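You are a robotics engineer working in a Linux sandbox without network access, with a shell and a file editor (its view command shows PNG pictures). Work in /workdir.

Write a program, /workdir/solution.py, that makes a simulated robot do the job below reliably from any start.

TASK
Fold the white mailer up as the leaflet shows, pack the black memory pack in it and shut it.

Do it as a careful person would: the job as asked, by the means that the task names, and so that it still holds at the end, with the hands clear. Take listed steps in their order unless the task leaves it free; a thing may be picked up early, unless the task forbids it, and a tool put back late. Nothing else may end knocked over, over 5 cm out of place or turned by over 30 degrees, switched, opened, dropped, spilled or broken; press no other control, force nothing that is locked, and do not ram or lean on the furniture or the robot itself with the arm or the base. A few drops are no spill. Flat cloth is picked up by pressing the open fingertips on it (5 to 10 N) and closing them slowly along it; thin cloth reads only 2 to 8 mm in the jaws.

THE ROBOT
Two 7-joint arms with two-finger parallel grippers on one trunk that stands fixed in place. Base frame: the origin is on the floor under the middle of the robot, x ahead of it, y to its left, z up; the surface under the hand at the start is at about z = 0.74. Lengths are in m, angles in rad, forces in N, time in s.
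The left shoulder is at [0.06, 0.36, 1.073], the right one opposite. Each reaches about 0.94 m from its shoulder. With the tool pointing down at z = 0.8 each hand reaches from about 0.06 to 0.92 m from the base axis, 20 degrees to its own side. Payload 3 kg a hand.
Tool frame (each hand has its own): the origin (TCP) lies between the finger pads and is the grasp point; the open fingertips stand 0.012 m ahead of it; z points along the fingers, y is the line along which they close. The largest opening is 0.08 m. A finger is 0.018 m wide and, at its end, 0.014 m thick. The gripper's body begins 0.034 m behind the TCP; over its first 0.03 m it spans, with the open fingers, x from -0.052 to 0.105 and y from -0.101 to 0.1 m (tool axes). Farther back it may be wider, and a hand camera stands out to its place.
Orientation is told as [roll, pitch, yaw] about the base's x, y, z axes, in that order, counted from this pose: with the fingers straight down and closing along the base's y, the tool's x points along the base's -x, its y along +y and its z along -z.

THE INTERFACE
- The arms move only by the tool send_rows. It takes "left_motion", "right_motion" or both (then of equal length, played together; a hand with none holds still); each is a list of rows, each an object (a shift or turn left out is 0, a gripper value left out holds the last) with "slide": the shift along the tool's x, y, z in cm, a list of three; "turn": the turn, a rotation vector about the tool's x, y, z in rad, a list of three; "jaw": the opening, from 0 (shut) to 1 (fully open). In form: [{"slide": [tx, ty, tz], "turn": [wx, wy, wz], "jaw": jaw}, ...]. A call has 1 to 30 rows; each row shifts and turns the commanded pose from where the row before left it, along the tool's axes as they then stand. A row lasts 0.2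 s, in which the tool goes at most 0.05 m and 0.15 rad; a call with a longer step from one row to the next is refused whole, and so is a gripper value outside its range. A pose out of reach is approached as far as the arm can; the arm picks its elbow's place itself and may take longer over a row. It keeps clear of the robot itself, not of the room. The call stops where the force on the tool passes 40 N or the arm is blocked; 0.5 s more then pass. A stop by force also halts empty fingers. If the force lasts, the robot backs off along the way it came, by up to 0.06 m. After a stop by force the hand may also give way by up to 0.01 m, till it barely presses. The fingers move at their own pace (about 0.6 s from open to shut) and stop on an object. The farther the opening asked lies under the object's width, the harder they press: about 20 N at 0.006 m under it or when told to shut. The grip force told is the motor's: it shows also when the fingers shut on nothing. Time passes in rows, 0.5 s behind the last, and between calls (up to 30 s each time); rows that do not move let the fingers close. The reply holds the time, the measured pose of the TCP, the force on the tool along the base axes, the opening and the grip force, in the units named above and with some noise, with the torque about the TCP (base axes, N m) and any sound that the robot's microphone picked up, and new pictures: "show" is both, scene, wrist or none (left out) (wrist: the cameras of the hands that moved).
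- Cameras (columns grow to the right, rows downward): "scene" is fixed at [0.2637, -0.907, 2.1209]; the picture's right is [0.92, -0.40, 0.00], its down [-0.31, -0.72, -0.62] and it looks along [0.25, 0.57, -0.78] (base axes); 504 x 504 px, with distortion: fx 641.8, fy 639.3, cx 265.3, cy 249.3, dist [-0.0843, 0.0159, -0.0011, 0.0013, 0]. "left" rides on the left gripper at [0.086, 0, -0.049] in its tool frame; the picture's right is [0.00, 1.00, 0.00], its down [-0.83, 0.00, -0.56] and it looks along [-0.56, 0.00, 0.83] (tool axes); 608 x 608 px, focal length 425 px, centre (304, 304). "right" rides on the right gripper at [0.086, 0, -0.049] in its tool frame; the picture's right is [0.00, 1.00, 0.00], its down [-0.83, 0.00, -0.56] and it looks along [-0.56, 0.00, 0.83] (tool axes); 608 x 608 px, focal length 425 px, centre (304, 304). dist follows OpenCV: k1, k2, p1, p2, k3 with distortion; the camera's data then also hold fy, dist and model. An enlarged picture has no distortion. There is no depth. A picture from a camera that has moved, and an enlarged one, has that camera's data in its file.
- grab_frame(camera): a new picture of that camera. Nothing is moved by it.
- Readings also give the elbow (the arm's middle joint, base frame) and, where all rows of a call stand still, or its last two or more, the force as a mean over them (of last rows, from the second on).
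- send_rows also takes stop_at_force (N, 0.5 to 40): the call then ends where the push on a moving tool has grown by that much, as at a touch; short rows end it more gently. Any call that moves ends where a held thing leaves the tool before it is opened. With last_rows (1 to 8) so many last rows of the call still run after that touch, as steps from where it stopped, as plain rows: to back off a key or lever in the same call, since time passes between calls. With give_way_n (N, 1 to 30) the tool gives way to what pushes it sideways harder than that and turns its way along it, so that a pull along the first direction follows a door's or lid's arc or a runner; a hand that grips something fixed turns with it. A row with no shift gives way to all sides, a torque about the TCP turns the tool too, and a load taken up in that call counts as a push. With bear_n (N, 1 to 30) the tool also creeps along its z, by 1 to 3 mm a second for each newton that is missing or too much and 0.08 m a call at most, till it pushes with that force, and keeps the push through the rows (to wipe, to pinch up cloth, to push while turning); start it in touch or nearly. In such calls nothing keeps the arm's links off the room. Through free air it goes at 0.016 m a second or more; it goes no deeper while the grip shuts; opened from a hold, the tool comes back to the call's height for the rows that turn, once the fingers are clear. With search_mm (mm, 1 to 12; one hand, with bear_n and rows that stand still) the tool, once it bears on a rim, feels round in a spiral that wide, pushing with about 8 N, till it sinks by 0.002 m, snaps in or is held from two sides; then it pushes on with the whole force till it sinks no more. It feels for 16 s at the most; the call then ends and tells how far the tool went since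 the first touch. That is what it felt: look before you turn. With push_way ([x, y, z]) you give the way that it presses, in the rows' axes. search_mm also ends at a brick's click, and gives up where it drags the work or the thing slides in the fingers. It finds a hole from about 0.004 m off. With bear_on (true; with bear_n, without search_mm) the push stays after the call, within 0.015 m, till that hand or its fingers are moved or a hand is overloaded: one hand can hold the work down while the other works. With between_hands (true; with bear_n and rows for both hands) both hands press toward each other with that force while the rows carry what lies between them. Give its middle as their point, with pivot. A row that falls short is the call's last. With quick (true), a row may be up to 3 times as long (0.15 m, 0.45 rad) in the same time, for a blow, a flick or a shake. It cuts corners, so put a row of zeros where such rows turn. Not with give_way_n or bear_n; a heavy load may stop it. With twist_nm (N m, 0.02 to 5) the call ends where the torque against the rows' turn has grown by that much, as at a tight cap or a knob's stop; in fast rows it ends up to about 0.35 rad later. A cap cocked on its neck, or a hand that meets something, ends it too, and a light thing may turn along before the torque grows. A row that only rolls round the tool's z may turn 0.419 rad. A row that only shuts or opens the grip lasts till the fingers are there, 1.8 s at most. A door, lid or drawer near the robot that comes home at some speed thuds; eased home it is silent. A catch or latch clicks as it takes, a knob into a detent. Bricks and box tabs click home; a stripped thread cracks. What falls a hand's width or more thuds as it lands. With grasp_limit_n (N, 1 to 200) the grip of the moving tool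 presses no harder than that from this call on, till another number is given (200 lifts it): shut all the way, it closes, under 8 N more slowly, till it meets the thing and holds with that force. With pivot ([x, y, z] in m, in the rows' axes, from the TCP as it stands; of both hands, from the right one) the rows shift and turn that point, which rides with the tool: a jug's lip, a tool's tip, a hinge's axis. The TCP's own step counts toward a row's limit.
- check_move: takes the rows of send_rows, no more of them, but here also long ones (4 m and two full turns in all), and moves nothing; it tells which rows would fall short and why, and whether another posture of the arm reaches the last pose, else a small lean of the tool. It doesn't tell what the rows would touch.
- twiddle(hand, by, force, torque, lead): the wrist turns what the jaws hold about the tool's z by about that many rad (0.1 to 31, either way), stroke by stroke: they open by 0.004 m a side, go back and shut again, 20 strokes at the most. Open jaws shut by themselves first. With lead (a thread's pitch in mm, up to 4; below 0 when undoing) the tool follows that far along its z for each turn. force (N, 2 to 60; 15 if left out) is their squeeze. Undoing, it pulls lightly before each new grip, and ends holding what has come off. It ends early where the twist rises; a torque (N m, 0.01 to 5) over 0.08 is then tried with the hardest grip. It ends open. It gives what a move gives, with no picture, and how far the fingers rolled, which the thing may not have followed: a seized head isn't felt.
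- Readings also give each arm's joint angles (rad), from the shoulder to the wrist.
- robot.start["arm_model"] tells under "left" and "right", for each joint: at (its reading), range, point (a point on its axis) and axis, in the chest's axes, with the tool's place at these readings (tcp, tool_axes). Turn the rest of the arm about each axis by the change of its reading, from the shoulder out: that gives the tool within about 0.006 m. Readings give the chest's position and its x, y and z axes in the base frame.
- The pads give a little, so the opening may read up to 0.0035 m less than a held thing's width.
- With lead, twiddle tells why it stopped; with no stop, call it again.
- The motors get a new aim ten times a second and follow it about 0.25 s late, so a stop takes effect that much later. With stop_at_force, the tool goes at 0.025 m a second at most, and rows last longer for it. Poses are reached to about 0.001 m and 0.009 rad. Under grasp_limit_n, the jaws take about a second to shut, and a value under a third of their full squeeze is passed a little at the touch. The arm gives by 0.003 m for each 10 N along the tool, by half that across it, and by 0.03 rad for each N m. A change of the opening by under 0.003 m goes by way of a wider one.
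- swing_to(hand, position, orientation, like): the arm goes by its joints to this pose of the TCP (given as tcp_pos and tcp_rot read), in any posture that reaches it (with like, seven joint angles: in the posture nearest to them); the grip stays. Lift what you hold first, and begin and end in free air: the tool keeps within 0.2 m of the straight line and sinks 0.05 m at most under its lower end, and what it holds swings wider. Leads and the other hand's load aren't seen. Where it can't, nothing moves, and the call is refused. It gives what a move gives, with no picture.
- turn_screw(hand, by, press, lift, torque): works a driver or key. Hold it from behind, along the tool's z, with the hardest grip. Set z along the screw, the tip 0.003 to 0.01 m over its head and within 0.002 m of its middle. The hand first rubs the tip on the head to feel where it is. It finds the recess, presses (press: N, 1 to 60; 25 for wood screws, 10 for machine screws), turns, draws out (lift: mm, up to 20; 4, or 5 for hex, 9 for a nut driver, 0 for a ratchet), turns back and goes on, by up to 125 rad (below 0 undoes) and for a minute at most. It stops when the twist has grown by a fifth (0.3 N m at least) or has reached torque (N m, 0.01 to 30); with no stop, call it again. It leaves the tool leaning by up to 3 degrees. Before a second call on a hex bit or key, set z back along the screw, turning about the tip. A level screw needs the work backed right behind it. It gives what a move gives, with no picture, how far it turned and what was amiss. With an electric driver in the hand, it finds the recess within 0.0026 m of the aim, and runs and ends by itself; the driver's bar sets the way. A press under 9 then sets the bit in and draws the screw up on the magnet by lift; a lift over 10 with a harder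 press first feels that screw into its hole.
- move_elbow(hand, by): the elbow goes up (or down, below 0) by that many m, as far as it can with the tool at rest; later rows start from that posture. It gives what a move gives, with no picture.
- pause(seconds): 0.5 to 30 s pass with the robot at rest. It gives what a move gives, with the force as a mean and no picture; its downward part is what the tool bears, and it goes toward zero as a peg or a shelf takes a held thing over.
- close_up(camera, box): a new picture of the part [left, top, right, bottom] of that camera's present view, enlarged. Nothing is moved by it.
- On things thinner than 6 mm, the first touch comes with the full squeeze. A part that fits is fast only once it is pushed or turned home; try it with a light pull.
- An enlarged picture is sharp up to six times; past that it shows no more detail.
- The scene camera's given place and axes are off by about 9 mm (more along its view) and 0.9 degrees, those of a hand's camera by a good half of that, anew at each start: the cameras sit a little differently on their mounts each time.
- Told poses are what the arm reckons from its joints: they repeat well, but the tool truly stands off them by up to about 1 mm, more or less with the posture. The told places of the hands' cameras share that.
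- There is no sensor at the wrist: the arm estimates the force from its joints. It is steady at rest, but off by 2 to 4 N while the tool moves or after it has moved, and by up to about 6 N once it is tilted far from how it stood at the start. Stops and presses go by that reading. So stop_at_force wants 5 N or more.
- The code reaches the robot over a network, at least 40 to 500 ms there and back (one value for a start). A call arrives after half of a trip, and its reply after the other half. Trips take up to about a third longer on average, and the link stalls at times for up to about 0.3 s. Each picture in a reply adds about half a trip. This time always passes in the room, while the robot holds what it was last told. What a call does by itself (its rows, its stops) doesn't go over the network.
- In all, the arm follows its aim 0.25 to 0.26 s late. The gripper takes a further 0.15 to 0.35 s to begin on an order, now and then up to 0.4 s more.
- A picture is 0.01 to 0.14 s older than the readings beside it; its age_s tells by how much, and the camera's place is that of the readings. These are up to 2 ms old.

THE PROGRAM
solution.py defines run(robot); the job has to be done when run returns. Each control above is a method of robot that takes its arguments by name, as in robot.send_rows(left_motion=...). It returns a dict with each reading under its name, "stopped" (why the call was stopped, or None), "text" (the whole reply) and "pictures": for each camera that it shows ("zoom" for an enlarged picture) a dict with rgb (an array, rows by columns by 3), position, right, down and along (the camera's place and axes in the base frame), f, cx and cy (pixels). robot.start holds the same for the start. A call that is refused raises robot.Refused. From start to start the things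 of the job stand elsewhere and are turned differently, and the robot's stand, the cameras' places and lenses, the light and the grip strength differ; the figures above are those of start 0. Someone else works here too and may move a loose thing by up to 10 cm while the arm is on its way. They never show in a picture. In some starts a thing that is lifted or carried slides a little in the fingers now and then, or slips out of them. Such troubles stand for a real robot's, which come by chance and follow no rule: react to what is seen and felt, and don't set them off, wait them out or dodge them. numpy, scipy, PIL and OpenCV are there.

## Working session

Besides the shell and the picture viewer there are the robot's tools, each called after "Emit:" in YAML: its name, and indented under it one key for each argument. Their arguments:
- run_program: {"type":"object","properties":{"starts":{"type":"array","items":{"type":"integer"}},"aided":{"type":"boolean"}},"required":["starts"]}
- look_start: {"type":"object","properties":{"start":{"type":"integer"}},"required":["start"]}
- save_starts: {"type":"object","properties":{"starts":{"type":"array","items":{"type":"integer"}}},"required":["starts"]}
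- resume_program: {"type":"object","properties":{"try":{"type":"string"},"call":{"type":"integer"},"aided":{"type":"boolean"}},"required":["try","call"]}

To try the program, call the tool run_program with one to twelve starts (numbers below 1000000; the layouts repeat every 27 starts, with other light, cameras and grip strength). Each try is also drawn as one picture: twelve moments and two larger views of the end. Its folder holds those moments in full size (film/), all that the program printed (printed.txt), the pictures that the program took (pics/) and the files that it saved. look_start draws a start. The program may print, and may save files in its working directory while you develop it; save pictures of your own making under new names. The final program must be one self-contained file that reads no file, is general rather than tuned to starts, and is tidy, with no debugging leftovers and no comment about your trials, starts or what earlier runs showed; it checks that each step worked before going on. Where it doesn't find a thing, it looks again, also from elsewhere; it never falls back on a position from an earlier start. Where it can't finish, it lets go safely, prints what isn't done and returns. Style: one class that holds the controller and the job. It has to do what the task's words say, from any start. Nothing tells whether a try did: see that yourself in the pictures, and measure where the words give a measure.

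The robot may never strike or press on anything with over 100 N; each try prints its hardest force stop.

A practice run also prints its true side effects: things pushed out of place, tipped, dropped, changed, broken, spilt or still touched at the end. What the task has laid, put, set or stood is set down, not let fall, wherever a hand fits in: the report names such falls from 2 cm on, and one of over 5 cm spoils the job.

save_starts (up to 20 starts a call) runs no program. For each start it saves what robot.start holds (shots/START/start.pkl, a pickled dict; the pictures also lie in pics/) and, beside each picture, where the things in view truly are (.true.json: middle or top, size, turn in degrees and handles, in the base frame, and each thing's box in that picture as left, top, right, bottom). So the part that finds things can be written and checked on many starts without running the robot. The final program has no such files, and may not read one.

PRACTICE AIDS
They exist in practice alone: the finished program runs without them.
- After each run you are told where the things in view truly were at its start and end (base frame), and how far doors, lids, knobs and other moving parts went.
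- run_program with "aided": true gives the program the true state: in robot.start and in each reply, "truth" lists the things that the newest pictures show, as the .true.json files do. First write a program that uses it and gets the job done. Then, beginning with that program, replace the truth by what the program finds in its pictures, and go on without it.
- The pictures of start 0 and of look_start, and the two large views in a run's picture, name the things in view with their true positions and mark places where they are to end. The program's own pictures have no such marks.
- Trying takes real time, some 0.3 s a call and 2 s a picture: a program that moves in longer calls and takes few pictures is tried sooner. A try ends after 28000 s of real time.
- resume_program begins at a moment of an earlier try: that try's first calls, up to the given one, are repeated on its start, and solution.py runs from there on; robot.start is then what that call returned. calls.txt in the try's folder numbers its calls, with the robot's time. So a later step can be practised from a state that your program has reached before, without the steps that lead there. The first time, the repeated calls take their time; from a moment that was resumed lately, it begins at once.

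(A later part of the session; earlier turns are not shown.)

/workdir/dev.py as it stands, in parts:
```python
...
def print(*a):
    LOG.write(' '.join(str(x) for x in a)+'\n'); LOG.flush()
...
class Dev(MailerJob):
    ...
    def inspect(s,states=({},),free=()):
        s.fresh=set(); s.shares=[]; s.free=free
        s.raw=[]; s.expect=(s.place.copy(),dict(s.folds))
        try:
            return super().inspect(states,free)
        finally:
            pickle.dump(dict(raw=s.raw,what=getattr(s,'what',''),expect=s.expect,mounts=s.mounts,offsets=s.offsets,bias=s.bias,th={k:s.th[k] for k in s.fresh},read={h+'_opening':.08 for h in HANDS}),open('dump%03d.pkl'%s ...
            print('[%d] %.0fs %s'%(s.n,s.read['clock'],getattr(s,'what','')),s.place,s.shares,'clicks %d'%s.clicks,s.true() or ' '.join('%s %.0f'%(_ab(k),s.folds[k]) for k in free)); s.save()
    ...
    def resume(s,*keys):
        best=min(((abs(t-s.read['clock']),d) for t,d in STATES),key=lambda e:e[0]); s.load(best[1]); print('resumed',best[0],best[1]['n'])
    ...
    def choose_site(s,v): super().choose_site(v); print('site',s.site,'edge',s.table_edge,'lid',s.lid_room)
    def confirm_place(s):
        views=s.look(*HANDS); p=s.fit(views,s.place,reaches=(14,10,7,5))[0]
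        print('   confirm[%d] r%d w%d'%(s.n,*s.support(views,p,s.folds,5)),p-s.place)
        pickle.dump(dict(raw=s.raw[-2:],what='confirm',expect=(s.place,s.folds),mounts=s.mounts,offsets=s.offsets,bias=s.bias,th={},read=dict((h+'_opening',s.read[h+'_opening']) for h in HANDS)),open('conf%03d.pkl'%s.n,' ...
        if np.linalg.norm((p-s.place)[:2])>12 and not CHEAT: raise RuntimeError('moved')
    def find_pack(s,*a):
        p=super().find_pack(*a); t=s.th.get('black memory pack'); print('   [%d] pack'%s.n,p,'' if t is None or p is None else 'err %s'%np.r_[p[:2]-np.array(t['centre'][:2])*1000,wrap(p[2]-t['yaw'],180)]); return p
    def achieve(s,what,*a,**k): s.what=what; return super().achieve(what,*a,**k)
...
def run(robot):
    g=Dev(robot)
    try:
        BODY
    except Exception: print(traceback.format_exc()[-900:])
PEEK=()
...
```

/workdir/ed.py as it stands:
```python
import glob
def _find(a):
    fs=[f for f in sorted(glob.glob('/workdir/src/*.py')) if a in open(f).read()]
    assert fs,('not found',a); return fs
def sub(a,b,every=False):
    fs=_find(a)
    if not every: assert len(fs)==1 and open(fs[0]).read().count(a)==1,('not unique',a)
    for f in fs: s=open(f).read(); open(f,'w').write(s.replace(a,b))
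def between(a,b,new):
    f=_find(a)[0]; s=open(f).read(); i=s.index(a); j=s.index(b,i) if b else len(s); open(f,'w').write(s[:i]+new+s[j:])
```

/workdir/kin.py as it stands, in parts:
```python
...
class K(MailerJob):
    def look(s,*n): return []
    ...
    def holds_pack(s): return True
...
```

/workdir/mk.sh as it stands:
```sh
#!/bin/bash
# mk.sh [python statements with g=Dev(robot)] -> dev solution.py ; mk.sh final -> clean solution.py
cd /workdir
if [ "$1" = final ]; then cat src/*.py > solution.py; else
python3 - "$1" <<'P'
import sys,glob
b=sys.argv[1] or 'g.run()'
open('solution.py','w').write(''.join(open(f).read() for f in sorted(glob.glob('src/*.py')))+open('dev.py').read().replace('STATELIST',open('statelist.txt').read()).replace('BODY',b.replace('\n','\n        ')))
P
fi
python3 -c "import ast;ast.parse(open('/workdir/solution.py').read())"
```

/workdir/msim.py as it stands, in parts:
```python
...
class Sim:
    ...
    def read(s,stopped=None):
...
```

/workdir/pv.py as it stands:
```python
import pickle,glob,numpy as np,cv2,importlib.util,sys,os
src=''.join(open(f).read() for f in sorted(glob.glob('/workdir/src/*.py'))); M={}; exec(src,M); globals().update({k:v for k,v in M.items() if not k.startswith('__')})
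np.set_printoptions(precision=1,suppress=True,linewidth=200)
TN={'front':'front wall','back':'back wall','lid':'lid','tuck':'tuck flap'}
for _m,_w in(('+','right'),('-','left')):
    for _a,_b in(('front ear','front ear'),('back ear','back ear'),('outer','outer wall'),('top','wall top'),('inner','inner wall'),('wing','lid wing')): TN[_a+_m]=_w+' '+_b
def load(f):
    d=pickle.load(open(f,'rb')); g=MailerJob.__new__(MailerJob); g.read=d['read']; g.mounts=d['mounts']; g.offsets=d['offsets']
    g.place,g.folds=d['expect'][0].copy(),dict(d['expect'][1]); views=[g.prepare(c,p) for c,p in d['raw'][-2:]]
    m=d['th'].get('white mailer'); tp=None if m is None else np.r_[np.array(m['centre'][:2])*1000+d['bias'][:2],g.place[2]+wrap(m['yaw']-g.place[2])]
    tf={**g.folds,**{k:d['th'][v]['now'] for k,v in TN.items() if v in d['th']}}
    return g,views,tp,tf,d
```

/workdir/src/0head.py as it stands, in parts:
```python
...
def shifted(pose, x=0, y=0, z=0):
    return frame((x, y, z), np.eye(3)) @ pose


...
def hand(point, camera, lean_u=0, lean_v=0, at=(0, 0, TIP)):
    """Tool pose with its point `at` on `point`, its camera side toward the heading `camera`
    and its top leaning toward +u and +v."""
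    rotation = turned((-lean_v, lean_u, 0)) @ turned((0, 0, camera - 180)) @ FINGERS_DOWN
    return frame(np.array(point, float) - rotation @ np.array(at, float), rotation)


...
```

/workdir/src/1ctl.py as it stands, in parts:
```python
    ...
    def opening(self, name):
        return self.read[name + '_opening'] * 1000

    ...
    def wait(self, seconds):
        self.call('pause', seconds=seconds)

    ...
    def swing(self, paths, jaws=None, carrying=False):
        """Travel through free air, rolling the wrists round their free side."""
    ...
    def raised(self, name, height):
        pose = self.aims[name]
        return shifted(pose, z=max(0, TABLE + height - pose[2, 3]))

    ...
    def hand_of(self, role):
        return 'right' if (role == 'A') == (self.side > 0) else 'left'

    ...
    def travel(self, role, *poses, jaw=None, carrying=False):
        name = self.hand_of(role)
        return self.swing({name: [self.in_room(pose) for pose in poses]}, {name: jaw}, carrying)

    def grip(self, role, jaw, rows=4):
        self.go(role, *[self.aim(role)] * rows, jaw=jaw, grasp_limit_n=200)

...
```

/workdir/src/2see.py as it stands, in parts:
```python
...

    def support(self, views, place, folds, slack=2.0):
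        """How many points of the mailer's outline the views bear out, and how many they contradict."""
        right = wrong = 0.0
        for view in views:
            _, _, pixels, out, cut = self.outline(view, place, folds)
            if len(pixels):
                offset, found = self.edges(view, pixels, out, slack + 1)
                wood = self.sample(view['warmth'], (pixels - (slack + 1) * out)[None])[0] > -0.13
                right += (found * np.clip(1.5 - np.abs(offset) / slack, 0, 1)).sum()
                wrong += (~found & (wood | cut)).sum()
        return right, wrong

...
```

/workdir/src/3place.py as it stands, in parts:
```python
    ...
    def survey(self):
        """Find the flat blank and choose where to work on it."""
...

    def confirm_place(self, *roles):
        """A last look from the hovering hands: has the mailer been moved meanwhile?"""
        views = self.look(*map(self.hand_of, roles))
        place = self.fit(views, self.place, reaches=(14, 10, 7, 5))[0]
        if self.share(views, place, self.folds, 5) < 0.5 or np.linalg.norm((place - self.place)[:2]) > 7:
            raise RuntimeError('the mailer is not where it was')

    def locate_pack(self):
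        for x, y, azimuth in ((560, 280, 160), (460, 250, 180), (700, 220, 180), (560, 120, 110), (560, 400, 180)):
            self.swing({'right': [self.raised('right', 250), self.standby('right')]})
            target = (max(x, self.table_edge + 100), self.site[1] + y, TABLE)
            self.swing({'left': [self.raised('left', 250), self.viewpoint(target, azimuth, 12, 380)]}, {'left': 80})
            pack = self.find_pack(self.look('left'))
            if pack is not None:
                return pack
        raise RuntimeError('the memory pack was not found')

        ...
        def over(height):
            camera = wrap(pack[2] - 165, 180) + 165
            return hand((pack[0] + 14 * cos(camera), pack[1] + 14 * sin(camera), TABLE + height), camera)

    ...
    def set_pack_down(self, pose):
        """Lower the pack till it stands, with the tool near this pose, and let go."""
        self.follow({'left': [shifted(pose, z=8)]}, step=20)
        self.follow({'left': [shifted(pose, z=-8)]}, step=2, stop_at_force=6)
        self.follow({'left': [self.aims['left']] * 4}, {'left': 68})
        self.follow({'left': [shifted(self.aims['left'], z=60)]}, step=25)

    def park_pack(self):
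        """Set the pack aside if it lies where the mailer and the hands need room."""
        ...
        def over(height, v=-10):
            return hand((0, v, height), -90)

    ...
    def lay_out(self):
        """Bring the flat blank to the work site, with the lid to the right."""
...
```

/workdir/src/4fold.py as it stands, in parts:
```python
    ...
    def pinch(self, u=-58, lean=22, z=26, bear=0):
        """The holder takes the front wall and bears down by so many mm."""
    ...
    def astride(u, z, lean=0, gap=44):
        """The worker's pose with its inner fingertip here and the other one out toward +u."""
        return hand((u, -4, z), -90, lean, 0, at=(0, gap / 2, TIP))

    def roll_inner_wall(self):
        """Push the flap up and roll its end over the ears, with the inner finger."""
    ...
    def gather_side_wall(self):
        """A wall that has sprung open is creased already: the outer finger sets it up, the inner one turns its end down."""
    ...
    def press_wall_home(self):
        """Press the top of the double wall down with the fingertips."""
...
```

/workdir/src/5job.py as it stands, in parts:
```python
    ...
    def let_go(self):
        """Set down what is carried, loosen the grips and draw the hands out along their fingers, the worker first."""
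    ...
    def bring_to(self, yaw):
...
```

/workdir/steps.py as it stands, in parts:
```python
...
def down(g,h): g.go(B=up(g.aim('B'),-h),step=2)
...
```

```bash
cd /workdir; R=$(ls -d runs/* | tail -1); cut -c1-200 $R/log.txt; grep -E "gather|lock_side|press_wall|let_go" $R/trace.txt | sed 's/ q .*//' | cut -c1-150
```

```text
resumed 0.0 241
   confirm[245] r302 w12 [0.4 0.1 0.3]
[269] 609s  [ 547.7 -217.   -90.5] [0.96] clicks 0 err [-0.3  0.   0.5] tilt 0 | o- 51/51 t- 45/42 i- 61/63
   confirm[273] r258 w3 [ 0.  -0.   0.1]
   peek[280] gather_side_wall:1002 err [0.7 0.  0.5] tilt 0 | front 86/90 fe- 88/89 be- 86/88 o- 51/85 t- 45/42 i- 61/63
   peek[283] gather_side_wall:1004 err [ 0.7  0.  -0.5] tilt 0 | front 86/90 o- 51/75 t- 45/42 i- 61/63
   peek[287] gather_side_wall:1004 err [0.7 1.  0.5] tilt 0 | front 86/90 o- 51/75 t- 45/42 i- 61/63
   peek[291] gather_side_wall:1004 err [-0.3  1.   0.5] tilt 0 | front 86/90 o- 51/76 t- 45/42 i- 61/63
   peek[295] gather_side_wall:1004 err [-0.3  2.   0.5] tilt 0 | front 86/90 be- 86/90 o- 51/75 t- 45/32 i- 61/86
   [297] gather_side_wall:1006 stopped in row 5 (left hand): the held thing left the tool; the commanded pose is now the measured one
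   peek[301] gather_side_wall:1006 err [-0.3  2.   0.5] tilt 1 | front 86/90 back 83/87 be- 86/89 o- 51/83 t- 45/37 i- 61/95
   peek[304] lock_side_wall:1012 err [-0.3  0.   0.5] tilt 1 | front 86/90 back 83/87 fe- 88/89 be- 86/89 o- 51/85 t- 45/6 i- 61/126
   peek[307] lock_side_wall:1012 err [-0.3 -2.  -0.5] tilt 1 | front 86/90 back 83/87 fe- 88/89 be- 86/89 o- 51/86 t- 45/6 i- 61/127
   peek[310] lock_side_wall:1012 err [ 0.7 -4.  -0.5] tilt 1 | front 86/90 back 83/87 fe- 88/89 be- 86/89 o- 51/86 t- 45/6 i- 61/127
   peek[313] lock_side_wall:1012 err [ 0.7 -5.  -0.5] tilt 1 | front 86/91 back 83/87 fe- 88/89 be- 86/89 o- 51/86 t- 45/6 i- 61/127
   peek[316] lock_side_wall:1013 err [ 0.7 -5.  -0.5] tilt 0 | front 86/90 back 83/88 fe- 88/89 be- 86/89 o- 51/86 t- 45/6 i- 61/128
   peek[320] lock_side_wall:1016 err [ 0.7 -5.  -0.5] tilt 0 | front 86/90 back 83/88 be- 86/89 o- 51/84 t- 45/24 i- 61/111
   peek[323] lock_side_wall:1019 err [ 0.7 -5.  -0.5] tilt 0 | front 86/90 back 83/88 be- 86/89 o- 51/84 t- 45/27 i- 61/107
   peek[327] lock_side_wall:1016 err [ 0.7 -6.  -0.5] tilt 0 | front 86/90 back 83/88 be- 86/89 o- 51/84 t- 45/27 i- 61/108
   peek[330] lock_side_wall:1019 err [ 0.7 -6.  -1.5] tilt 0 | front 86/90 back 83/88 be- 86/89 o- 51/84 t- 45/28 i- 61/106
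   peek[334] lock_side_wall:1016 err [ 0.7 -6.  -1.5] tilt 0 | front 86/90 back 83/88 be- 86/89 o- 51/84 t- 45/26 i- 61/108
   peek[337] lock_side_wall:1019 err [ 0.7 -6.  -1.5] tilt 0 | front 86/90 back 83/88 be- 86/89 o- 51/84 t- 45/28 i- 61/106
   peek[341] lock_side_wall:1021 err [ -0.3 -13.   -2.5] tilt 13 | front 86/92 back 83/87 o+ 0/13 be- 86/88 o- 51/78 t- 45/8 i- 61/116
   peek[346] press_wall_home:1030 err [ -0.3 -12.   -1.5] tilt 8 | front 86/92 back 83/88 o+ 0/8 fe- 88/89 be- 86/88 o- 51/80 t- 45/2 i- 61/123
   peek[349] press_wall_home:1031 err [  9.7 -27.   -8.5] tilt 24 | front 86/92 back 83/88 o+ 0/23 be- 86/81 o- 51/30 t- 45/-20 i- 61/145
   [350] unpinch:841 right hand out of reach, approached as far as the arm can: row 1 (row 1: the arm can't take that pose from this posture; short by 0.0 m and 0.07 rad)
solution.py", line 1303, in run
    g.build_side_wall()
    ~~~~~~~~~~~~~~~~~^^
  File "solution.py", line 1043, in build_side_wall
    self.unpinch()
    ~~~~~~~~~~~~^^
  File "solution.py", line 841, in unpinch
    self.grip('B', 30, 3)
    ~~~~~~~~~^^^^^^^^^^^^
  File "solution.py", line 311, in grip
    self.go(role, *[self.aim(role)] * rows, jaw=jaw, grasp_limit_n=200)
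    ~~~~~~~^^^^^^^^^^^^^^^^^^^^^^^^^^^^^^^^^^^^^^^^^^^^^^^^^^^^^^^^^^^^
  File "solution.py", line 1309, in _pk
    r=_go(s,*a,**k); f=traceback.extract_stack()[-2]
  File "solution.py", line 304, in go
    return self.follow({name: [self.in_room(pose) for pose in poses]}, {name: jaw}, **options)
           ~~~~~~~~~~~^^^^^^^^^^^^^^^^^^^^^^^^^^^^^^^^^^^^^^^^^^^^^^^^^^^^^^^^^^^^^^^^^^^^^^^^
  File "solution.py", line 222, in follow
    raise RuntimeError('a pose was out of reach')
RuntimeError: a pose was out of reach

258 586 let_go:1154 A[89.5 -3.5 17.7] F[-1.  2.  2.] j31.2 g0 B[-57.7 -56.   25.8] F[ 0. -1. 15.] j2.7 g27
259 589 let_go:1155 A[90.  -3.7 87.4] F[-1. -0.  1.] j31.2 g0 B[-57.7 -56.   25.8] F[ 1. -0. 15.] j2.7 g27
260 592 let_go:1156 A[364.4 -80.  258.7] F[-1. -1.  2.] j31.2 g0 B[-57.6 -56.   25.8] F[ 0.  0. 16.] j2.7 g27
262 596 let_go:1154 A[363.6 -78.5 260.2] F[-0.  2.  1.] j31.2 g0 B[-57.7 -56.1  25.8] F[-0.  0.  2.] j22.7 g0
263 598 let_go:1155 A[363.6 -78.4 260.2] F[-1.  1.  1.] j31.2 g0 B[-83.7 -57.5  84.3] F[-1. -0. -0.] j22.7 g0
264 602 let_go:1156 A[363.6 -78.3 260.1] F[0. 2. 1.] j31.2 g0 B[-326.   -76.6  260. ] F[0. 0. 0.] j22.7 g0
277 628 gather_side_wall:1001 A[150.7  -3.5  55.1] F[-1.  0.  2.] j80.0 g0 B[-57.8 -57.3  25.4] F[ 0. -4. 17.] j2.7 g27
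278 632 gather_side_wall:1002 A[68.2 -3.5 58.6] F[ 1. -2.  0.] j80.0 g0 B[-57.9 -57.2  25.4] F[ 1. -3. 16.] j2.7 g27
281 635 gather_side_wall:1004 A[70.4 -3.7 52.8] F[1. 0. 1.] j80.0 g0 B[-57.9 -57.1  25.4] F[-0. -3. 17.] j2.7 g28
284 638 gather_side_wall:1005 A[70.6 -3.6 52.5] F[ 1.  1. -0.] j68.3 g1 B[-58.  -56.9  25.4] F[-0. -2. 17.] j2.7 g27
285 639 gather_side_wall:1004 A[73.2 -3.2 46.2] F[ 2. -0.  4.] j68.3 g0 B[-58.  -56.9  25.4] F[ 0. -3. 17.] j2.7 g27
288 642 gather_side_wall:1005 A[73.1 -3.8 46.3] F[ 2. -0.  2.] j58.5 g1 B[-58.1 -56.8  25.3] F[-0. -3. 17.] j2.7 g27
289 644 gather_side_wall:1004 A[74.1 -3.2 39.8] F[ 2. -0.  1.] j58.5 g0 B[-58.1 -57.   25.5] F[ 1. -3. 17.] j2.7 g27
292 648 gather_side_wall:1005 A[77.5 -2.3 37.3] F[7. 1. 2.] j51.7 g8 B[-59.5 -56.4  25.4] F[-3. -3. 17.] j2.7 g27
293 649 gather_side_wall:1004 A[75.6 -2.7 33.9] F[0. 2. 4.] j50.8 g3 B[-59.5 -56.4  25.4] F[-3. -2. 17.] j2.7 g27
296 653 gather_side_wall:1005 A[76.7 -2.9 33. ] F[1. 1. 4.] j47.3 g15 B[-59.3 -56.4  25.4] F[-2. -2. 16.] j2.7 g27
297 656 gather_side_wall:1006 A[75.5 -4.3 16.5] F[-1.  1.  2.] j44.5 g1 B[-59.2 -56.5  25.4] F[-1. -0.  1.] j2.7 g27
298 657 gather_side_wall:1006 A[75.5 -3.3 16.5] F[-1.  0.  2.] j44.5 g2 B[-59.2 -56.4  25.4] F[-1. -0. 14.] j2.7 g27
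299 658 gather_side_wall:1006 A[75.3 -3.6 16.8] F[0. 0. 2.] j44.5 g3 B[-59.2 -56.4  25.4] F[-2. -0. 14.] j2.7 g27
302 662 lock_side_wall:1012 A[77.6 -4.  16.7] F[-3.  0.  3.] j40.0 g24 B[-57.7 -56.6  25.5] F[ 1. -1. 14.] j2.7 g27
305 665 lock_side_wall:1012 A[79.6 -5.  16.7] F[-9.  0.  3.] j40.0 g24 B[-56.  -56.5  25.4] F[ 4. -0. 15.] j2.7 g27
308 668 lock_side_wall:1012 A[81.8 -5.9 16.7] F[-14.  -1.   3.] j40.0 g24 B[-54.  -56.6  25.3] F[ 8.  1. 14.] j2.7 g27
311 670 lock_side_wall:1012 A[83.1 -6.3 17. ] F[-14.  -1.   2.] j39.8 g23 B[-53.  -56.6  25.4] F[10.  1. 14.] j2.7 g27
314 674 lock_side_wall:1013 A[83.5 -5.1 15.1] F[-7. -8. 17.] j39.5 g22 B[-52.8 -55.9  25.2] F[11.  5. 13.] j2.7 g27
317 677 lock_side_wall:1015 A[83.4 -4.8 14.9] F[-9. -6. 16.] j39.3 g22 B[-52.9 -56.1  25.2] F[11.  4. 13.] j2.7 g26
318 679 lock_side_wall:1016 A[83.3 -4.6 14.7] F[-6. -7. 21.] j41.5 g5 B[-52.9 -56.2  25.2] F[11.  5. 12.] j2.7 g28
321 683 lock_side_wall:1019 A[85.  -5.1 15.1] F[-9. -1. -1.] j46.5 g4 B[-53.3 -56.4  25.4] F[11.  2. 13.] j2.7 g27
324 686 lock_side_wall:1015 A[84.2 -6.1 14.9] F[-13.   0.  -0.] j40.3 g25 B[-52.8 -56.4  25.3] F[12.  3. 13.] j2.7 g27
325 690 lock_side_wall:1016 A[83.6 -4.8 14.5] F[-4. -6. 20.] j42.0 g4 B[-53.  -56.3  25.3] F[11.  4. 12.] j2.7 g27
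328 694 lock_side_wall:1019 A[84.6 -5.1 15. ] F[-11.  -2.  -2.] j44.5 g6 B[-53.1 -56.4  25.3] F[11.  2. 14.] j2.7 g26
331 698 lock_side_wall:1015 A[84.6 -5.5 15. ] F[-14.  -1.   2.] j40.3 g27 B[-52.5 -56.3  25.4] F[13.  2. 14.] j2.7 g27
332 701 lock_side_wall:1016 A[84.  -4.4 14.5] F[-4. -8. 25.] j42.0 g4 B[-52.7 -56.2  25.4] F[13.  4. 12.] j2.7 g28
335 705 lock_side_wall:1019 A[85.  -5.  15.5] F[-11.  -1.  -0.] j45.2 g5 B[-53.  -56.4  25.4] F[12.  2. 14.] j2.7 g27
338 710 lock_side_wall:1020 A[81.4 -5.3 17.1] F[-3.  1.  2.] j42.5 g12 B[-55.4 -56.8  25. ] F[ 6. -1. 15.] j2.7 g27
339 712 lock_side_wall:1021 A[83.1 -8.2 61.7] F[-16.  -3. -10.] j45.0 g26 B[-52.5 -55.   28.7] F[12.  0. 23.] j3.0 g27
342 715 press_wall_home:1028 A[83.  -8.2 62.3] F[-16.  -3.  -8.] j45.0 g26 B[-52.5 -55.   28.7] F[12.  0. 23.] j3.0 g27
343 716 press_wall_home:1029 A[83.  -8.2 62.5] F[-15.  -3.  -7.] j45.0 g26 B[-52.5 -55.   28.7] F[12.  0. 23.] j2.7 g27
344 719 press_wall_home:1030 A[85.1 -5.  47.4] F[-11.  -0.   4.] j44.0 g23 B[-52.1 -54.7  26.1] F[13.  4. 17.] j2.7 g27
347 722 press_wall_home:1031 A[119.  -32.2 108.1] F[-29.   5.  -9.] j46.5 g26 B[-46.7 -57.3  27.6] F[24. -4. 21.] j4.5 g27
```

```bash
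cd /workdir; python3 - <<'P'
from ed import *
between("    def gather_side_wall(self):","    def press_wall_home(self):",'''    def gather_side_wall(self):
        """A wall that has sprung open is creased already: the outer finger sets it up and keeps it so,
        while the inner one turns its end down."""
        def outer(u, z, lean=42, gap=80):
            return self.astride(u - gap * cos(lean), z + gap * sin(lean), lean, gap)

        self.travel('A', outer(270, 170, 20), outer(195, 95), outer(180, 28), jaw=80)
        self.go('A', outer(124, 26), outer(107, 29), outer(97, 32), step=6)
        for z, gap in ((34, 68), (38, 56), (42, 44)):
            self.go('A', *[outer(97, z, 42, gap)] * 2, jaw=gap, step=4)
        self.go('A', *[outer(94.3, z, lean, 44) for z, lean in ((42, 42), (36, 30), (30, 20), (23, 10), (17, 0))], step=4)

    def lock_side_wall(self):
        """Shut the jaws on the double wall and bear on its top with the hand. A squeeze brings the tabs over
        their slots; as it eases, they slide in and click."""
        for gap in (34, 24, 16, 11):
            self.go('A', *[self.astride(95.2 - gap, 17, 0, gap)] * 2, jaw=gap, step=3)
            if self.opening(self.hand_of('A')) > gap + 12:
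                raise RuntimeError('the inner wall is caught')
        self.go('A', self.astride(84.2, 5, 0, 11), step=2.5)
        for _ in range(3):
            self.grip('A', 0)
            self.go('A', *[self.astride(85.2, 1, 0, 9)] * 6, step=2, grasp_limit_n=3)
            if self.clicks >= 2:
                break
            self.go('A', self.astride(85.2, 14, 0, 9), step=2.5)
        self.grip('A', 40)
        self.go('A', self.astride(85, 66, 0, 9), step=20)

''')
P
cat pt.py | head -40
```

```text
from pv import *
import time
FREE={'Raising the front wall':['front'],'Raising the back wall':['back'],'Turning the mailer':[],'':[],'Putting the pack in':[],'Shutting the lid':['lid','tuck']}
def draw(g,views,place,folds):
    out=[]
    for v in views:
        im=np.clip(v['rgb'][:,:,::-1]*120,0,255).astype('u1').copy(); _,_,px,o,cut=g.outline(v,place,folds); off,f=g.edges(v,px,o,3)
        for p,a,c in zip(px,f,cut): cv2.circle(im,tuple(np.round(p).astype(int)),1,(0,255,0) if a else (0,0,255) if c else (255,0,0),-1)
        out.append(im[:540])
    return np.vstack(out)
if __name__=='__main__':
  for f in sys.argv[1:]:
    g,views,tp,tf,d=load(f); w=d['what']; e=dict(g.folds)
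    if len(views)<2 or views[0]['camera']==views[1]['camera']: continue
    states=[{}]
    if 'front' in w: g.folds.update({'front ear+':-8,'front ear-':-8})
    if e['back']>20:
        for k in '+-':
            if abs(e['back ear'+k])<20: g.folds['back ear'+k]=-13
    if e['outer-']>80: g.folds.update(front=90,back=90)
    if w in FREE: free=FREE[w]
    elif 'ears' in w: free=[k for k in e if 'ear' in k and e[k]>20]
    elif 'wing' in w: free=[k for k in e if 'wing' in k and e[k]>20]
    else:
        m='+' if e['outer+']>20 and e['outer-']>80 or e['outer+']==45 else '-'; wall=[k+m for k in ('outer','top','inner')]; free=wall[:1]; states+=[dict(zip(wall,a)) for a in((0,0,0),(42,0,0),(40,40,62))]
    if 'lid' in w: states+=[{'lid':55,'tuck':55},{'lid':60,'tuck':0}]
    if 'back' in w: states+=[{'back':0}]
    t=time.time(); p,fo=g.recognise(views,g.place,states,free); t=time.time()-t
    print(f[9:-4].replace('/dump',' '),w[:14].ljust(14),'%.1fs'%t,'r%d w%d'%g.support(views,p,fo),p-tp if tp is not None else '?',' '.join('%s %.0f/%.0f'%(k,fo[k],tf[k]) for k in fo if abs(fo[k]-tf[k])>4 or (k in free and abs(e[k]-tf[k])>8)),flush=True)
```

```bash
cd /workdir; python3 - <<'P'
from ed import *
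sub('''    def support(self, views, place, folds, slack=2.0):
        """How many points of the mailer's outline the views bear out, and how many they contradict."""''',
'''    def support(self, views, place, folds, slack=2.0, unhidden=True):
        """How many points of the mailer's outline the views bear out, and how many they contradict.
        Where a hand may hide some, only bare wood contradicts."""''')
sub("wrong += (~found & (wood | cut)).sum()","wrong += (~found & (wood | cut & unhidden)).sum()")
between("    def confirm_place(self","    def locate_pack(self):",'''    def confirm_place(self):
        """A last look before the hands touch: has the mailer been moved meanwhile?
        A doubt leads to a full inspection, which the next such look doesn't overrule."""
        views = self.look(*HANDS)
        place = self.fit(views, self.place, reaches=(14, 10, 7, 5))[0]
        right, wrong = self.support(views, place, self.folds, 5, unhidden=False)
        moved = wrong > max(0.4 * right, 12) or (right > 40 and np.linalg.norm((place - self.place)[:2]) > 5)
        self.doubted = moved and not self.doubted
        if self.doubted:
            raise RuntimeError('the mailer is not where it was')

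''')
P
./mk.sh; sed -n 1,30p pv.py; cat > ct.py <<'P'
from pv import *
rng=np.random.default_rng(0)
for f in sys.argv[1:]:
    g,views,tp,tf,d=load(f); out=[]
    p0=g.place.copy()
    for s in (0,8,15,30,30,60,60,100):
        a=rng.uniform(0,360); g.place=p0+(s*cos(a),s*sin(a),0)
        place=g.fit(views,g.place,reaches=(14,10,7,5))[0]; r,w=g.support(views,place,g.folds,5,False); dd=np.linalg.norm((place-g.place)[:2])
        out.append('%s%d/%d/%.0f'%('*' if w>max(.4*r,12) or (r>40 and dd>5) else ' ',r,w,dd))
    print(f[5:-4].replace('/conf',' '),len(views),' '.join(o.ljust(11) for o in out),flush=True)
P
python3 ct.py runs/042_start20/conf*.pkl runs/045_start5/conf*.pkl runs/042_start9/conf0*.pkl runs/042_start13/conf0*.pkl
```

```text
import pickle,glob,numpy as np,cv2,importlib.util,sys,os
src=''.join(open(f).read() for f in sorted(glob.glob('/workdir/src/*.py'))); M={}; exec(src,M); globals().update({k:v for k,v in M.items() if not k.startswith('__')})
np.set_printoptions(precision=1,suppress=True,linewidth=200)
TN={'front':'front wall','back':'back wall','lid':'lid','tuck':'tuck flap'}
for _m,_w in(('+','right'),('-','left')):
    for _a,_b in(('front ear','front ear'),('back ear','back ear'),('outer','outer wall'),('top','wall top'),('inner','inner wall'),('wing','lid wing')): TN[_a+_m]=_w+' '+_b
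def load(f):
    d=pickle.load(open(f,'rb')); g=MailerJob.__new__(MailerJob); g.read=d['read']; g.mounts=d['mounts']; g.offsets=d['offsets']
    g.place,g.folds=d['expect'][0].copy(),dict(d['expect'][1]); views=[g.prepare(c,p) for c,p in d['raw'][-2:]]
    m=d['th'].get('white mailer'); tp=None if m is None else np.r_[np.array(m['centre'][:2])*1000+d['bias'][:2],g.place[2]+wrap(m['yaw']-g.place[2])]
    tf={**g.folds,**{k:d['th'][v]['now'] for k,v in TN.items() if v in d['th']}}
    return g,views,tp,tf,d
042_start20 052 2  139/12/0   *139/12/8   *6/50/4     *25/23/15   *32/20/29   *125/13/58  *8/61/6     *6/50/10   
042_start20 069 2  186/0/1    *186/0/7    *184/0/14   *48/57/29   *53/95/25   *7/77/3     *3/63/2     *14/83/3   
042_start20 108 1  31/0/1      31/0/0      31/0/16     32/0/20     32/0/5      31/0/35     0/0/0       0/0/0     
042_start20 138 1  19/0/1     *0/20/0      19/0/4      0/0/0       0/1/0       0/0/0       0/0/0       1/10/2    
042_start20 153 2  125/0/1    *125/0/7    *125/0/15   *30/22/16   *123/0/30   *19/61/25   *26/53/27    16/2/22   
042_start20 178 1  20/0/1     *0/20/0      17/1/7     *0/20/0     *0/21/0      0/0/0      *0/20/0      10/0/7    
042_start20 192 1  22/0/2      0/0/0       0/0/0       18/0/2      0/0/0       2/0/3      *0/29/0      2/0/0     
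042_start20 215 1  28/1/1      28/1/8      15/0/3      0/0/0      *1/21/0      0/0/0       0/2/0       0/11/0    
042_start20 238 1  28/1/2      10/2/4      15/1/6      1/1/3      *1/20/2      1/1/0      *0/23/0      13/1/13   
042_start20 262 1  27/0/1      27/1/10    *6/17/8     *1/18/2     *0/18/0      1/1/8       2/1/20     *0/18/0    
042_start20 297 1  20/0/1     *16/26/0    *17/26/2     0/0/0      *0/49/0      1/3/3       0/8/0       0/0/0     
042_start20 321 1  33/2/0      16/2/3      0/0/0       0/0/0       10/0/3      0/0/0       0/0/0       0/1/0     
042_start20 379 1  0/0/0       0/0/0       0/0/0       0/0/0      *0/20/0      0/0/0       1/0/1       0/3/0     
042_start20 404 1  20/5/2     *0/17/0     *0/17/0      1/2/1       9/2/9       0/0/0      *0/20/0      0/5/0     
042_start20 428 1  0/0/0       0/0/0       0/4/0      *0/19/0      1/1/1       1/4/0       1/5/0       0/3/0     
042_start20 442 1  45/0/2     *45/0/6      39/3/10    *1/17/0      0/0/0       0/0/0       0/0/0       0/1/0     
045_start5 245 2  302/2/0    *302/2/8    *302/2/15   *44/122/8   *60/41/3    *22/149/2   *80/98/44   *19/193/8  
045_start5 273 2  258/1/0    *258/1/8    *105/29/6   *29/187/12  *102/95/24  *12/151/13  *10/14/12   *11/73/26  
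042_start9 052 2  132/13/1   *133/13/9   *37/37/9    *131/13/31  *134/11/29  *4/39/5     *8/27/3     *18/70/22  
042_start9 069 2  197/0/1    *197/0/7    *197/0/15   *197/0/30   *48/96/15   *3/124/9    *12/100/5   *7/61/6    
042_start13 052 2  111/0/0    *111/0/8    *111/0/15   *47/24/20   *8/57/2     *3/27/4     *1/32/6     *1/66/1    
042_start13 089 1  27/0/1      27/0/2      26/0/15     27/0/6      26/0/31    *0/30/0      0/0/0       2/0/10    
```

```bash
cd /workdir; python3 - <<'P'
from ed import *
between("    def work(self):","    def run(self):",'''    def make_walls_and_ears(self):
        self.achieve('Raising the front wall', -1, self.raise_front_wall,
                     lambda: self.folds['front'] > 72, [{'front': 45}], ['front'])
        self.bring_to(YAW_BACK)
        self.achieve('Raising the back wall', 1, self.raise_back_wall,
                     lambda: self.folds['back'] > 72, [{'back': 45}], ['back'])
        self.bring_to(YAW_SIDES)
        for side, mark in ((1, '+'), (-1, '-')):
            ears = ['front ear' + mark, 'back ear' + mark]
            self.achieve('Folding the ears in', side, self.fold_ears,
                         lambda: min(self.folds[ear] for ear in ears) > 60, [{ear: 0} for ear in ears], ears)

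    def make_side(self, side, mark):
        outer, top, _ = wall = ['outer' + mark, 'top' + mark, 'inner' + mark]
        if self.folds[outer] < 25:
            self.achieve('Raising a side flap', side, self.raise_side_flap, lambda: self.folds[outer] > 25, [], [outer])
        self.achieve('Building a side wall', side, self.build_side_wall,
                     lambda: self.folds[outer] > 82 and self.folds[top] > 60 and self.clicks >= 2,
                     [dict(zip(wall, angles)) for angles in ((41, 0, 0), (45, 42, 62), (90, 90, 90))], [outer])

    def pack_and_shut(self):
        self.achieve('Putting the pack in', -1, self.put_pack_in, self.pack_is_in)
        self.inspect()
        for side, wing in ((1, 'wing+'), (-1, 'wing-')):
            self.achieve('Folding a wing in', side, self.fold_wing, lambda: self.folds[wing] > 75, [{wing: 50}], [wing])
        self.bring_to(YAW_LID)
        self.achieve('Shutting the lid', -1, self.close_up, lambda: self.folds['lid'] > 85,
                     [{'lid': 55, 'tuck': 60}, {'lid': 58, 'tuck': 0}], ['lid'])

    def work(self):
        self.survey()
        self.park_pack()
        self.lay_out()
        self.make_walls_and_ears()
        self.make_side(-1, '-')
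        self.make_side(1, '+')
        self.pack_and_shut()

''')
between("        if (self.swing({name: [self.raised(name, 90)]}, carrying=True)","            self.set_pack_down(self.in_room",'''        if (self.swing({name: [self.raised(name, 45)]}, carrying=True)
                and self.travel('A', shifted(over(45), 190, -25), shifted(over(90), 150, -25), over(90, -25), over(76), carrying=True)
                and self.holds_pack()):
''')
P
python3 - <<'P'
s=open('/workdir/dev.py').read()
i=s.index("    def confirm_place(s):"); j=s.index("    def find_pack")
s=s[:i]+'''    def support(s,*a,**k):
        r=super().support(*a,**k)
        if 'unhidden' in k: print('   confirm[%d] r%d w%d'%(s.n,*r),a[1]-s.place)
        return r
'''+s[j:]
open('/workdir/dev.py','w').write(s)
P
cat > e3.txt <<'P'
global PEEK; PEEK=('gather_side_wall',)
g.resume(); g.side=-1; g.pinch(bear=6); g.clicks=0; g.roll_inner_wall()
for gap in (34, 24, 16, 11): g.go('A', *[g.astride(95.2 - gap, 17, 0, gap)] * 2, jaw=gap, step=3)
g.wait(10); g.let_go()
wall=['outer-','top-','inner-']
g.inspect([{}]+[dict(zip(wall, angles)) for angles in ((41, 0, 0), (42, 45, 62), (90, 90, 90))], wall[:1])
g.make_side(-1,'-'); g.make_side(1,'+'); g.pack_and_shut(); g.let_go()
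P
./mk.sh "$(cat e3.txt)" && echo built; sed -n 1,60p kin.py | head -70
```

```text
built
"""kinematics-only dry run: reach and arm clearance per step"""
import glob,sys,arm
exec(''.join(open(f).read() for f in sorted(glob.glob('src/*.py'))))
class Fake:
    class Refused(Exception): pass
    def __init__(s):
        s.P={'left':hand((550,200,1000),180),'right':hand((500,-250,1000),180)}; s.A={h:arm.Arm(h) for h in HANDS}; s.j=dict.fromkeys(HANDS,.08); s.t=0
        for h in HANDS: s.A[h].jump(s.P[h])
        s.start=s.rd(); s.reset()
    def reset(s):
        s.bad={}
        for h in HANDS: s.A[h].jump(s.P[h])
    def rd(s):
        d=dict(clock=s.t,text='',stopped=None,left_finger_force=0)
        for h in HANDS: d.update({h+'_tcp_pos':s.P[h][:3,3]/1000,h+'_tcp_rot':Rotation.from_matrix(s.P[h][:3,:3]@FINGERS_DOWN).as_euler('xyz'),h+'_opening':s.j[h],h+'_force':[0,0,15*(s.P[h][2,3]<760)]})
        return d
    def pause(s,seconds): s.t+=seconds; return s.rd()
    def send_rows(s,left_motion=None,right_motion=None,**k):
        M=dict(left=left_motion,right=right_motion); s.t+=.7; line=['%s:%d'%(f.f_code.co_name[:9],f.f_lineno) for f in stack() if f.f_code.co_name not in('go','send','travel','follow','swing','call','send_rows','stack','grip','press')][0]
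        for i in range(len(left_motion or right_motion)):
            s.t+=.2
            for h,m in M.items():
                if m:
                    assert np.linalg.norm(m[i]['slide'])<=5 and np.linalg.norm(m[i]['turn'])<=.15
                    s.P[h]=s.P[h]@frame(np.array(m[i]['slide'])*10,turned(np.degrees(m[i]['turn']))); s.j[h]=m[i].get('jaw',s.j[h]/.08)*.08
                    e=s.A[h].ik(s.P[h],6)
                    if e>3:
                        e=s.A[h].jump(s.P[h])
                        if e>3: s.bad['IK %s %s %s'%(h[0],line,[n+1 for n in range(7) if min(abs(s.A[h].q[n]-s.A[h].lim[n]))<0.01])]=1
                    r=np.linalg.norm(s.A[h].c[s.A[h].sl==5][0]-s.A[h].p[1])
                    if r>700: k='far %s %s'%(h[0],line); s.bad[k]=max(s.bad.get(k,0),round(r))
                    x=(s.A[h].c[:,0]-s.A[h].sr)[s.A[h].sl>=5].min()
                    if x<230: k='x %s %s'%(h[0],line); s.bad[k]=min(s.bad.get(k,999),round(x))
            c=arm.clearance(*s.A.values())
            if c[0]<(5 if c[1]==c[2]==7 else 35): k='%d-%d %s'%(c[1],c[2],line); s.bad[k]=min(s.bad.get(k,999),round(c[0]))
        return s.rd()
def stack():
    f=sys._getframe()
    while f: yield f; f=f.f_back
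class K(MailerJob):
    def look(s,*n): return []
    def straighten(s,n): pass
    def confirm_place(s,*r): pass
    def recognise(s,*a): return s.place,s.folds
    def share(s,*a): return 1
    def opening(s,n): return super().opening(n) or 3
    def find_pack(s,*a): return s.pack
    def holds_pack(s): return True
    def do(s,name,side,f,*a):
        s.side=side; s.robot.reset(); f(*a); s.inspect()
        print(' %s%s'%(name,s.robot.bad or ''),end='')
def chain(site,yf=YAW_FRONT,yb=YAW_BACK,short=False):
    j=K(Fake()); j.site=np.array(site,float); j.place=np.r_[j.site,yf]; j.table_edge=350; j.pack=np.r_[j.site+(70,330),0]; print(site,yf,yb,end=':'); j.inspect()
    j.do('B',-1,j.raise_front_wall); j.do('s',1,j.slide_to,np.r_[site,yb]); j.do('A',1,j.raise_back_wall)
    if not short:
        j.do('s',1,j.slide_to,np.r_[site,-90]); j.do('C',1,j.fold_ears); j.do('C',-1,j.fold_ears); j.do('f',-1,j.raise_side_flap); j.do('D',-1,j.build_side_wall); j.folds['top+']=40; j.do('D',1,j.build_side_wall); j.do('F',-1,j.put_pack_in); j.do('f',1,j.pack_is_in)
        j.do('E',1,j.fold_wing); j.do('E',-1,j.fold_wing); j.do('s',1,j.slide_to,np.r_[site,-180]); j.do('G',-1,j.close_up)
    print(' t=%.0f'%j.robot.t)
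if __name__=='__main__': exec(sys.argv[1])
```

```bash
cd /workdir; sed -i 's/    def opening(s,n): return super().opening(n) or 3/    def opening(s,n): return super().opening(n) or 3/' kin.py; timeout 500 python3 kin.py "chain((548,-217))" 2>&1 | tail -5 | cut -c1-900
```

```text
(548, -217) -168 -135: B{'6-5 raise_fro:903': 19} s A s C C f D D F f E E{'7-5 pinch:836': 14, '7-5 pinch:838': 12, '7-5 pinch:839': 13, '7-5 pinch:843': 13} s G t=595
```

Emit:
resume_program:
  try: "042_start5"
  call: 241
  aided: true

```text
start 5: the program ran to its end; ended at 1265 s after 350 calls; force stops 0; side effects: none; picture: runs/046_start5/film.png
truly, at the start (base frame, m): white mailer middle [0.472, -0.108, 0.741], turned -170.0 degrees; black memory pack middle [0.465, 0.084, 0.753], turned -112.0 degrees; white mailer inside top [0.473, -0.112, 0.743], turned -170.0 degrees; white mailer tuck flap middle [0.515, -0.346, 0.741], turned to -0.0 degrees (shut 90.0, open 0.0); white mailer lid middle [0.501, -0.27, 0.741], turned to -0.0 degrees (shut 90.0, open 0.0); white mailer left lid wing middle [0.601, -0.253, 0.741], turned to 0.0 degrees (shut 90.0, open 0.0); white mailer right lid wing middle [0.402, -0.289, 0.741], turned to 0.0 degrees (shut 90.0, open 0.0); white mailer back wall middle [0.487, -0.19, 0.741], turned to -0.0 degrees (shut 90.0, open 0.0); white dust washer middle [0.563, 0.212, 0.746], turned 90.0 degrees; microswitch middle [0.496, 0.228, 0.745], turned -93.0 degrees; steel stick middle [0.563, 0.286, 0.784], turned -90.0 degrees; white mailer left front ear middle [0.57, -0.007, 0.741], turned to -0.0 degrees (shut 90.0, open 0.0); microswitch middle [0.445, 0.227, 0.745], turned -97.0 degrees; white mailer left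 back ear middle [0.599, -0.168, 0.741], turned to 0.0 degrees (shut 90.0, open 0.0); white mailer right back ear middle [0.374, -0.208, 0.741], turned to 0.0 degrees (shut 90.0, open 0.0); white mailer front wall middle [0.457, -0.026, 0.741], turned to 0.0 degrees (shut 90.0, open 0.0)
truly, at the end (base frame, m): white mailer right wall top middle [0.462, -0.205, 0.794], turned to 92.8 degrees (shut 90.0, open 0.0); white mailer lid middle [0.552, -0.204, 0.792], turned to 91.0 degrees (shut 90.0, open 0.0); white mailer right front ear middle [0.462, -0.173, 0.767], turned to 89.5 degrees (shut 90.0, open 0.0); white mailer front wall middle [0.551, -0.147, 0.768], turned to 88.9 degrees (shut 90.0, open 0.0); white mailer tuck flap middle [0.551, -0.15, 0.767], turned to 88.6 degrees (shut 90.0, open 0.0); white mailer right lid wing middle [0.47, -0.205, 0.773], turned to 90.0 degrees (shut 90.0, open 0.0); white mailer back wall middle [0.553, -0.26, 0.768], turned to 91.4 degrees (shut 90.0, open 0.0); white mailer right back ear middle [0.462, -0.236, 0.766], turned to 89.5 degrees (shut 90.0, open 0.0); white mailer right inner wall middle [0.466, -0.205, 0.768], turned to 86.4 degrees (shut 90.0, open 0.0); white mailer right outer wall middle [0.459, -0.205, 0.768], turned to 89.5 degrees (shut 90.0, open 0.0); white mailer left wall top middle [0.642, -0.203, 0.795], turned to 80.1 degrees (shut 90.0, open 0.0); white mailer left lid wing middle [0.633, -0.203, 0.773], turned to 92.1 degrees (shut 90.0, open 0.0); white mailer left inner wall middle [0.638, -0.203, 0.77], turned to 99.1 degrees (shut 90.0, open 0.0); white mailer left outer wall middle [0.646, -0.203, 0.768], turned to 89.6 degrees (shut 90.0, open 0.0); microswitch middle [0.496, 0.228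, 0.745], turned -93.0 degrees; white dust washer middle [0.563, 0.212, 0.746], turned 90.0 degrees
truly, parts that move: white mailer tuck flap turns from 90 (shut) to 0 (open) degrees: -0 at the start, -0 to 116.1 on the way, 88.6 at the end; white mailer lid turns from 90 (shut) to 0 (open) degrees: -0 at the start, -4.7 to 91 on the way, 91 at the end; white mailer left lid wing turns from 90 (shut) to 0 (open) degrees: 0 at the start, 0 to 160.9 on the way, 92.1 at the end; white mailer right lid wing turns from 90 (shut) to 0 (open) degrees: 0 at the start, 0 to 160.5 on the way, 90 at the end; white mailer back wall turns from 90 (shut) to 0 (open) degrees: -0 at the start, -0 to 91.5 on the way, 91.4 at the end; white mailer left front ear turns from 90 (shut) to 0 (open) degrees: -0 at the start, -0 to 90.3 on the way, 89.5 at the end; white mailer left back ear turns from 90 (shut) to 0 (open) degrees: 0 at the start, 0 to 92.1 on the way, 89.5 at the end; white mailer right back ear turns from 90 (shut) to 0 (open) degrees: 0 at the start, 0 to 90.3 on the way, 89.5 at the end
```

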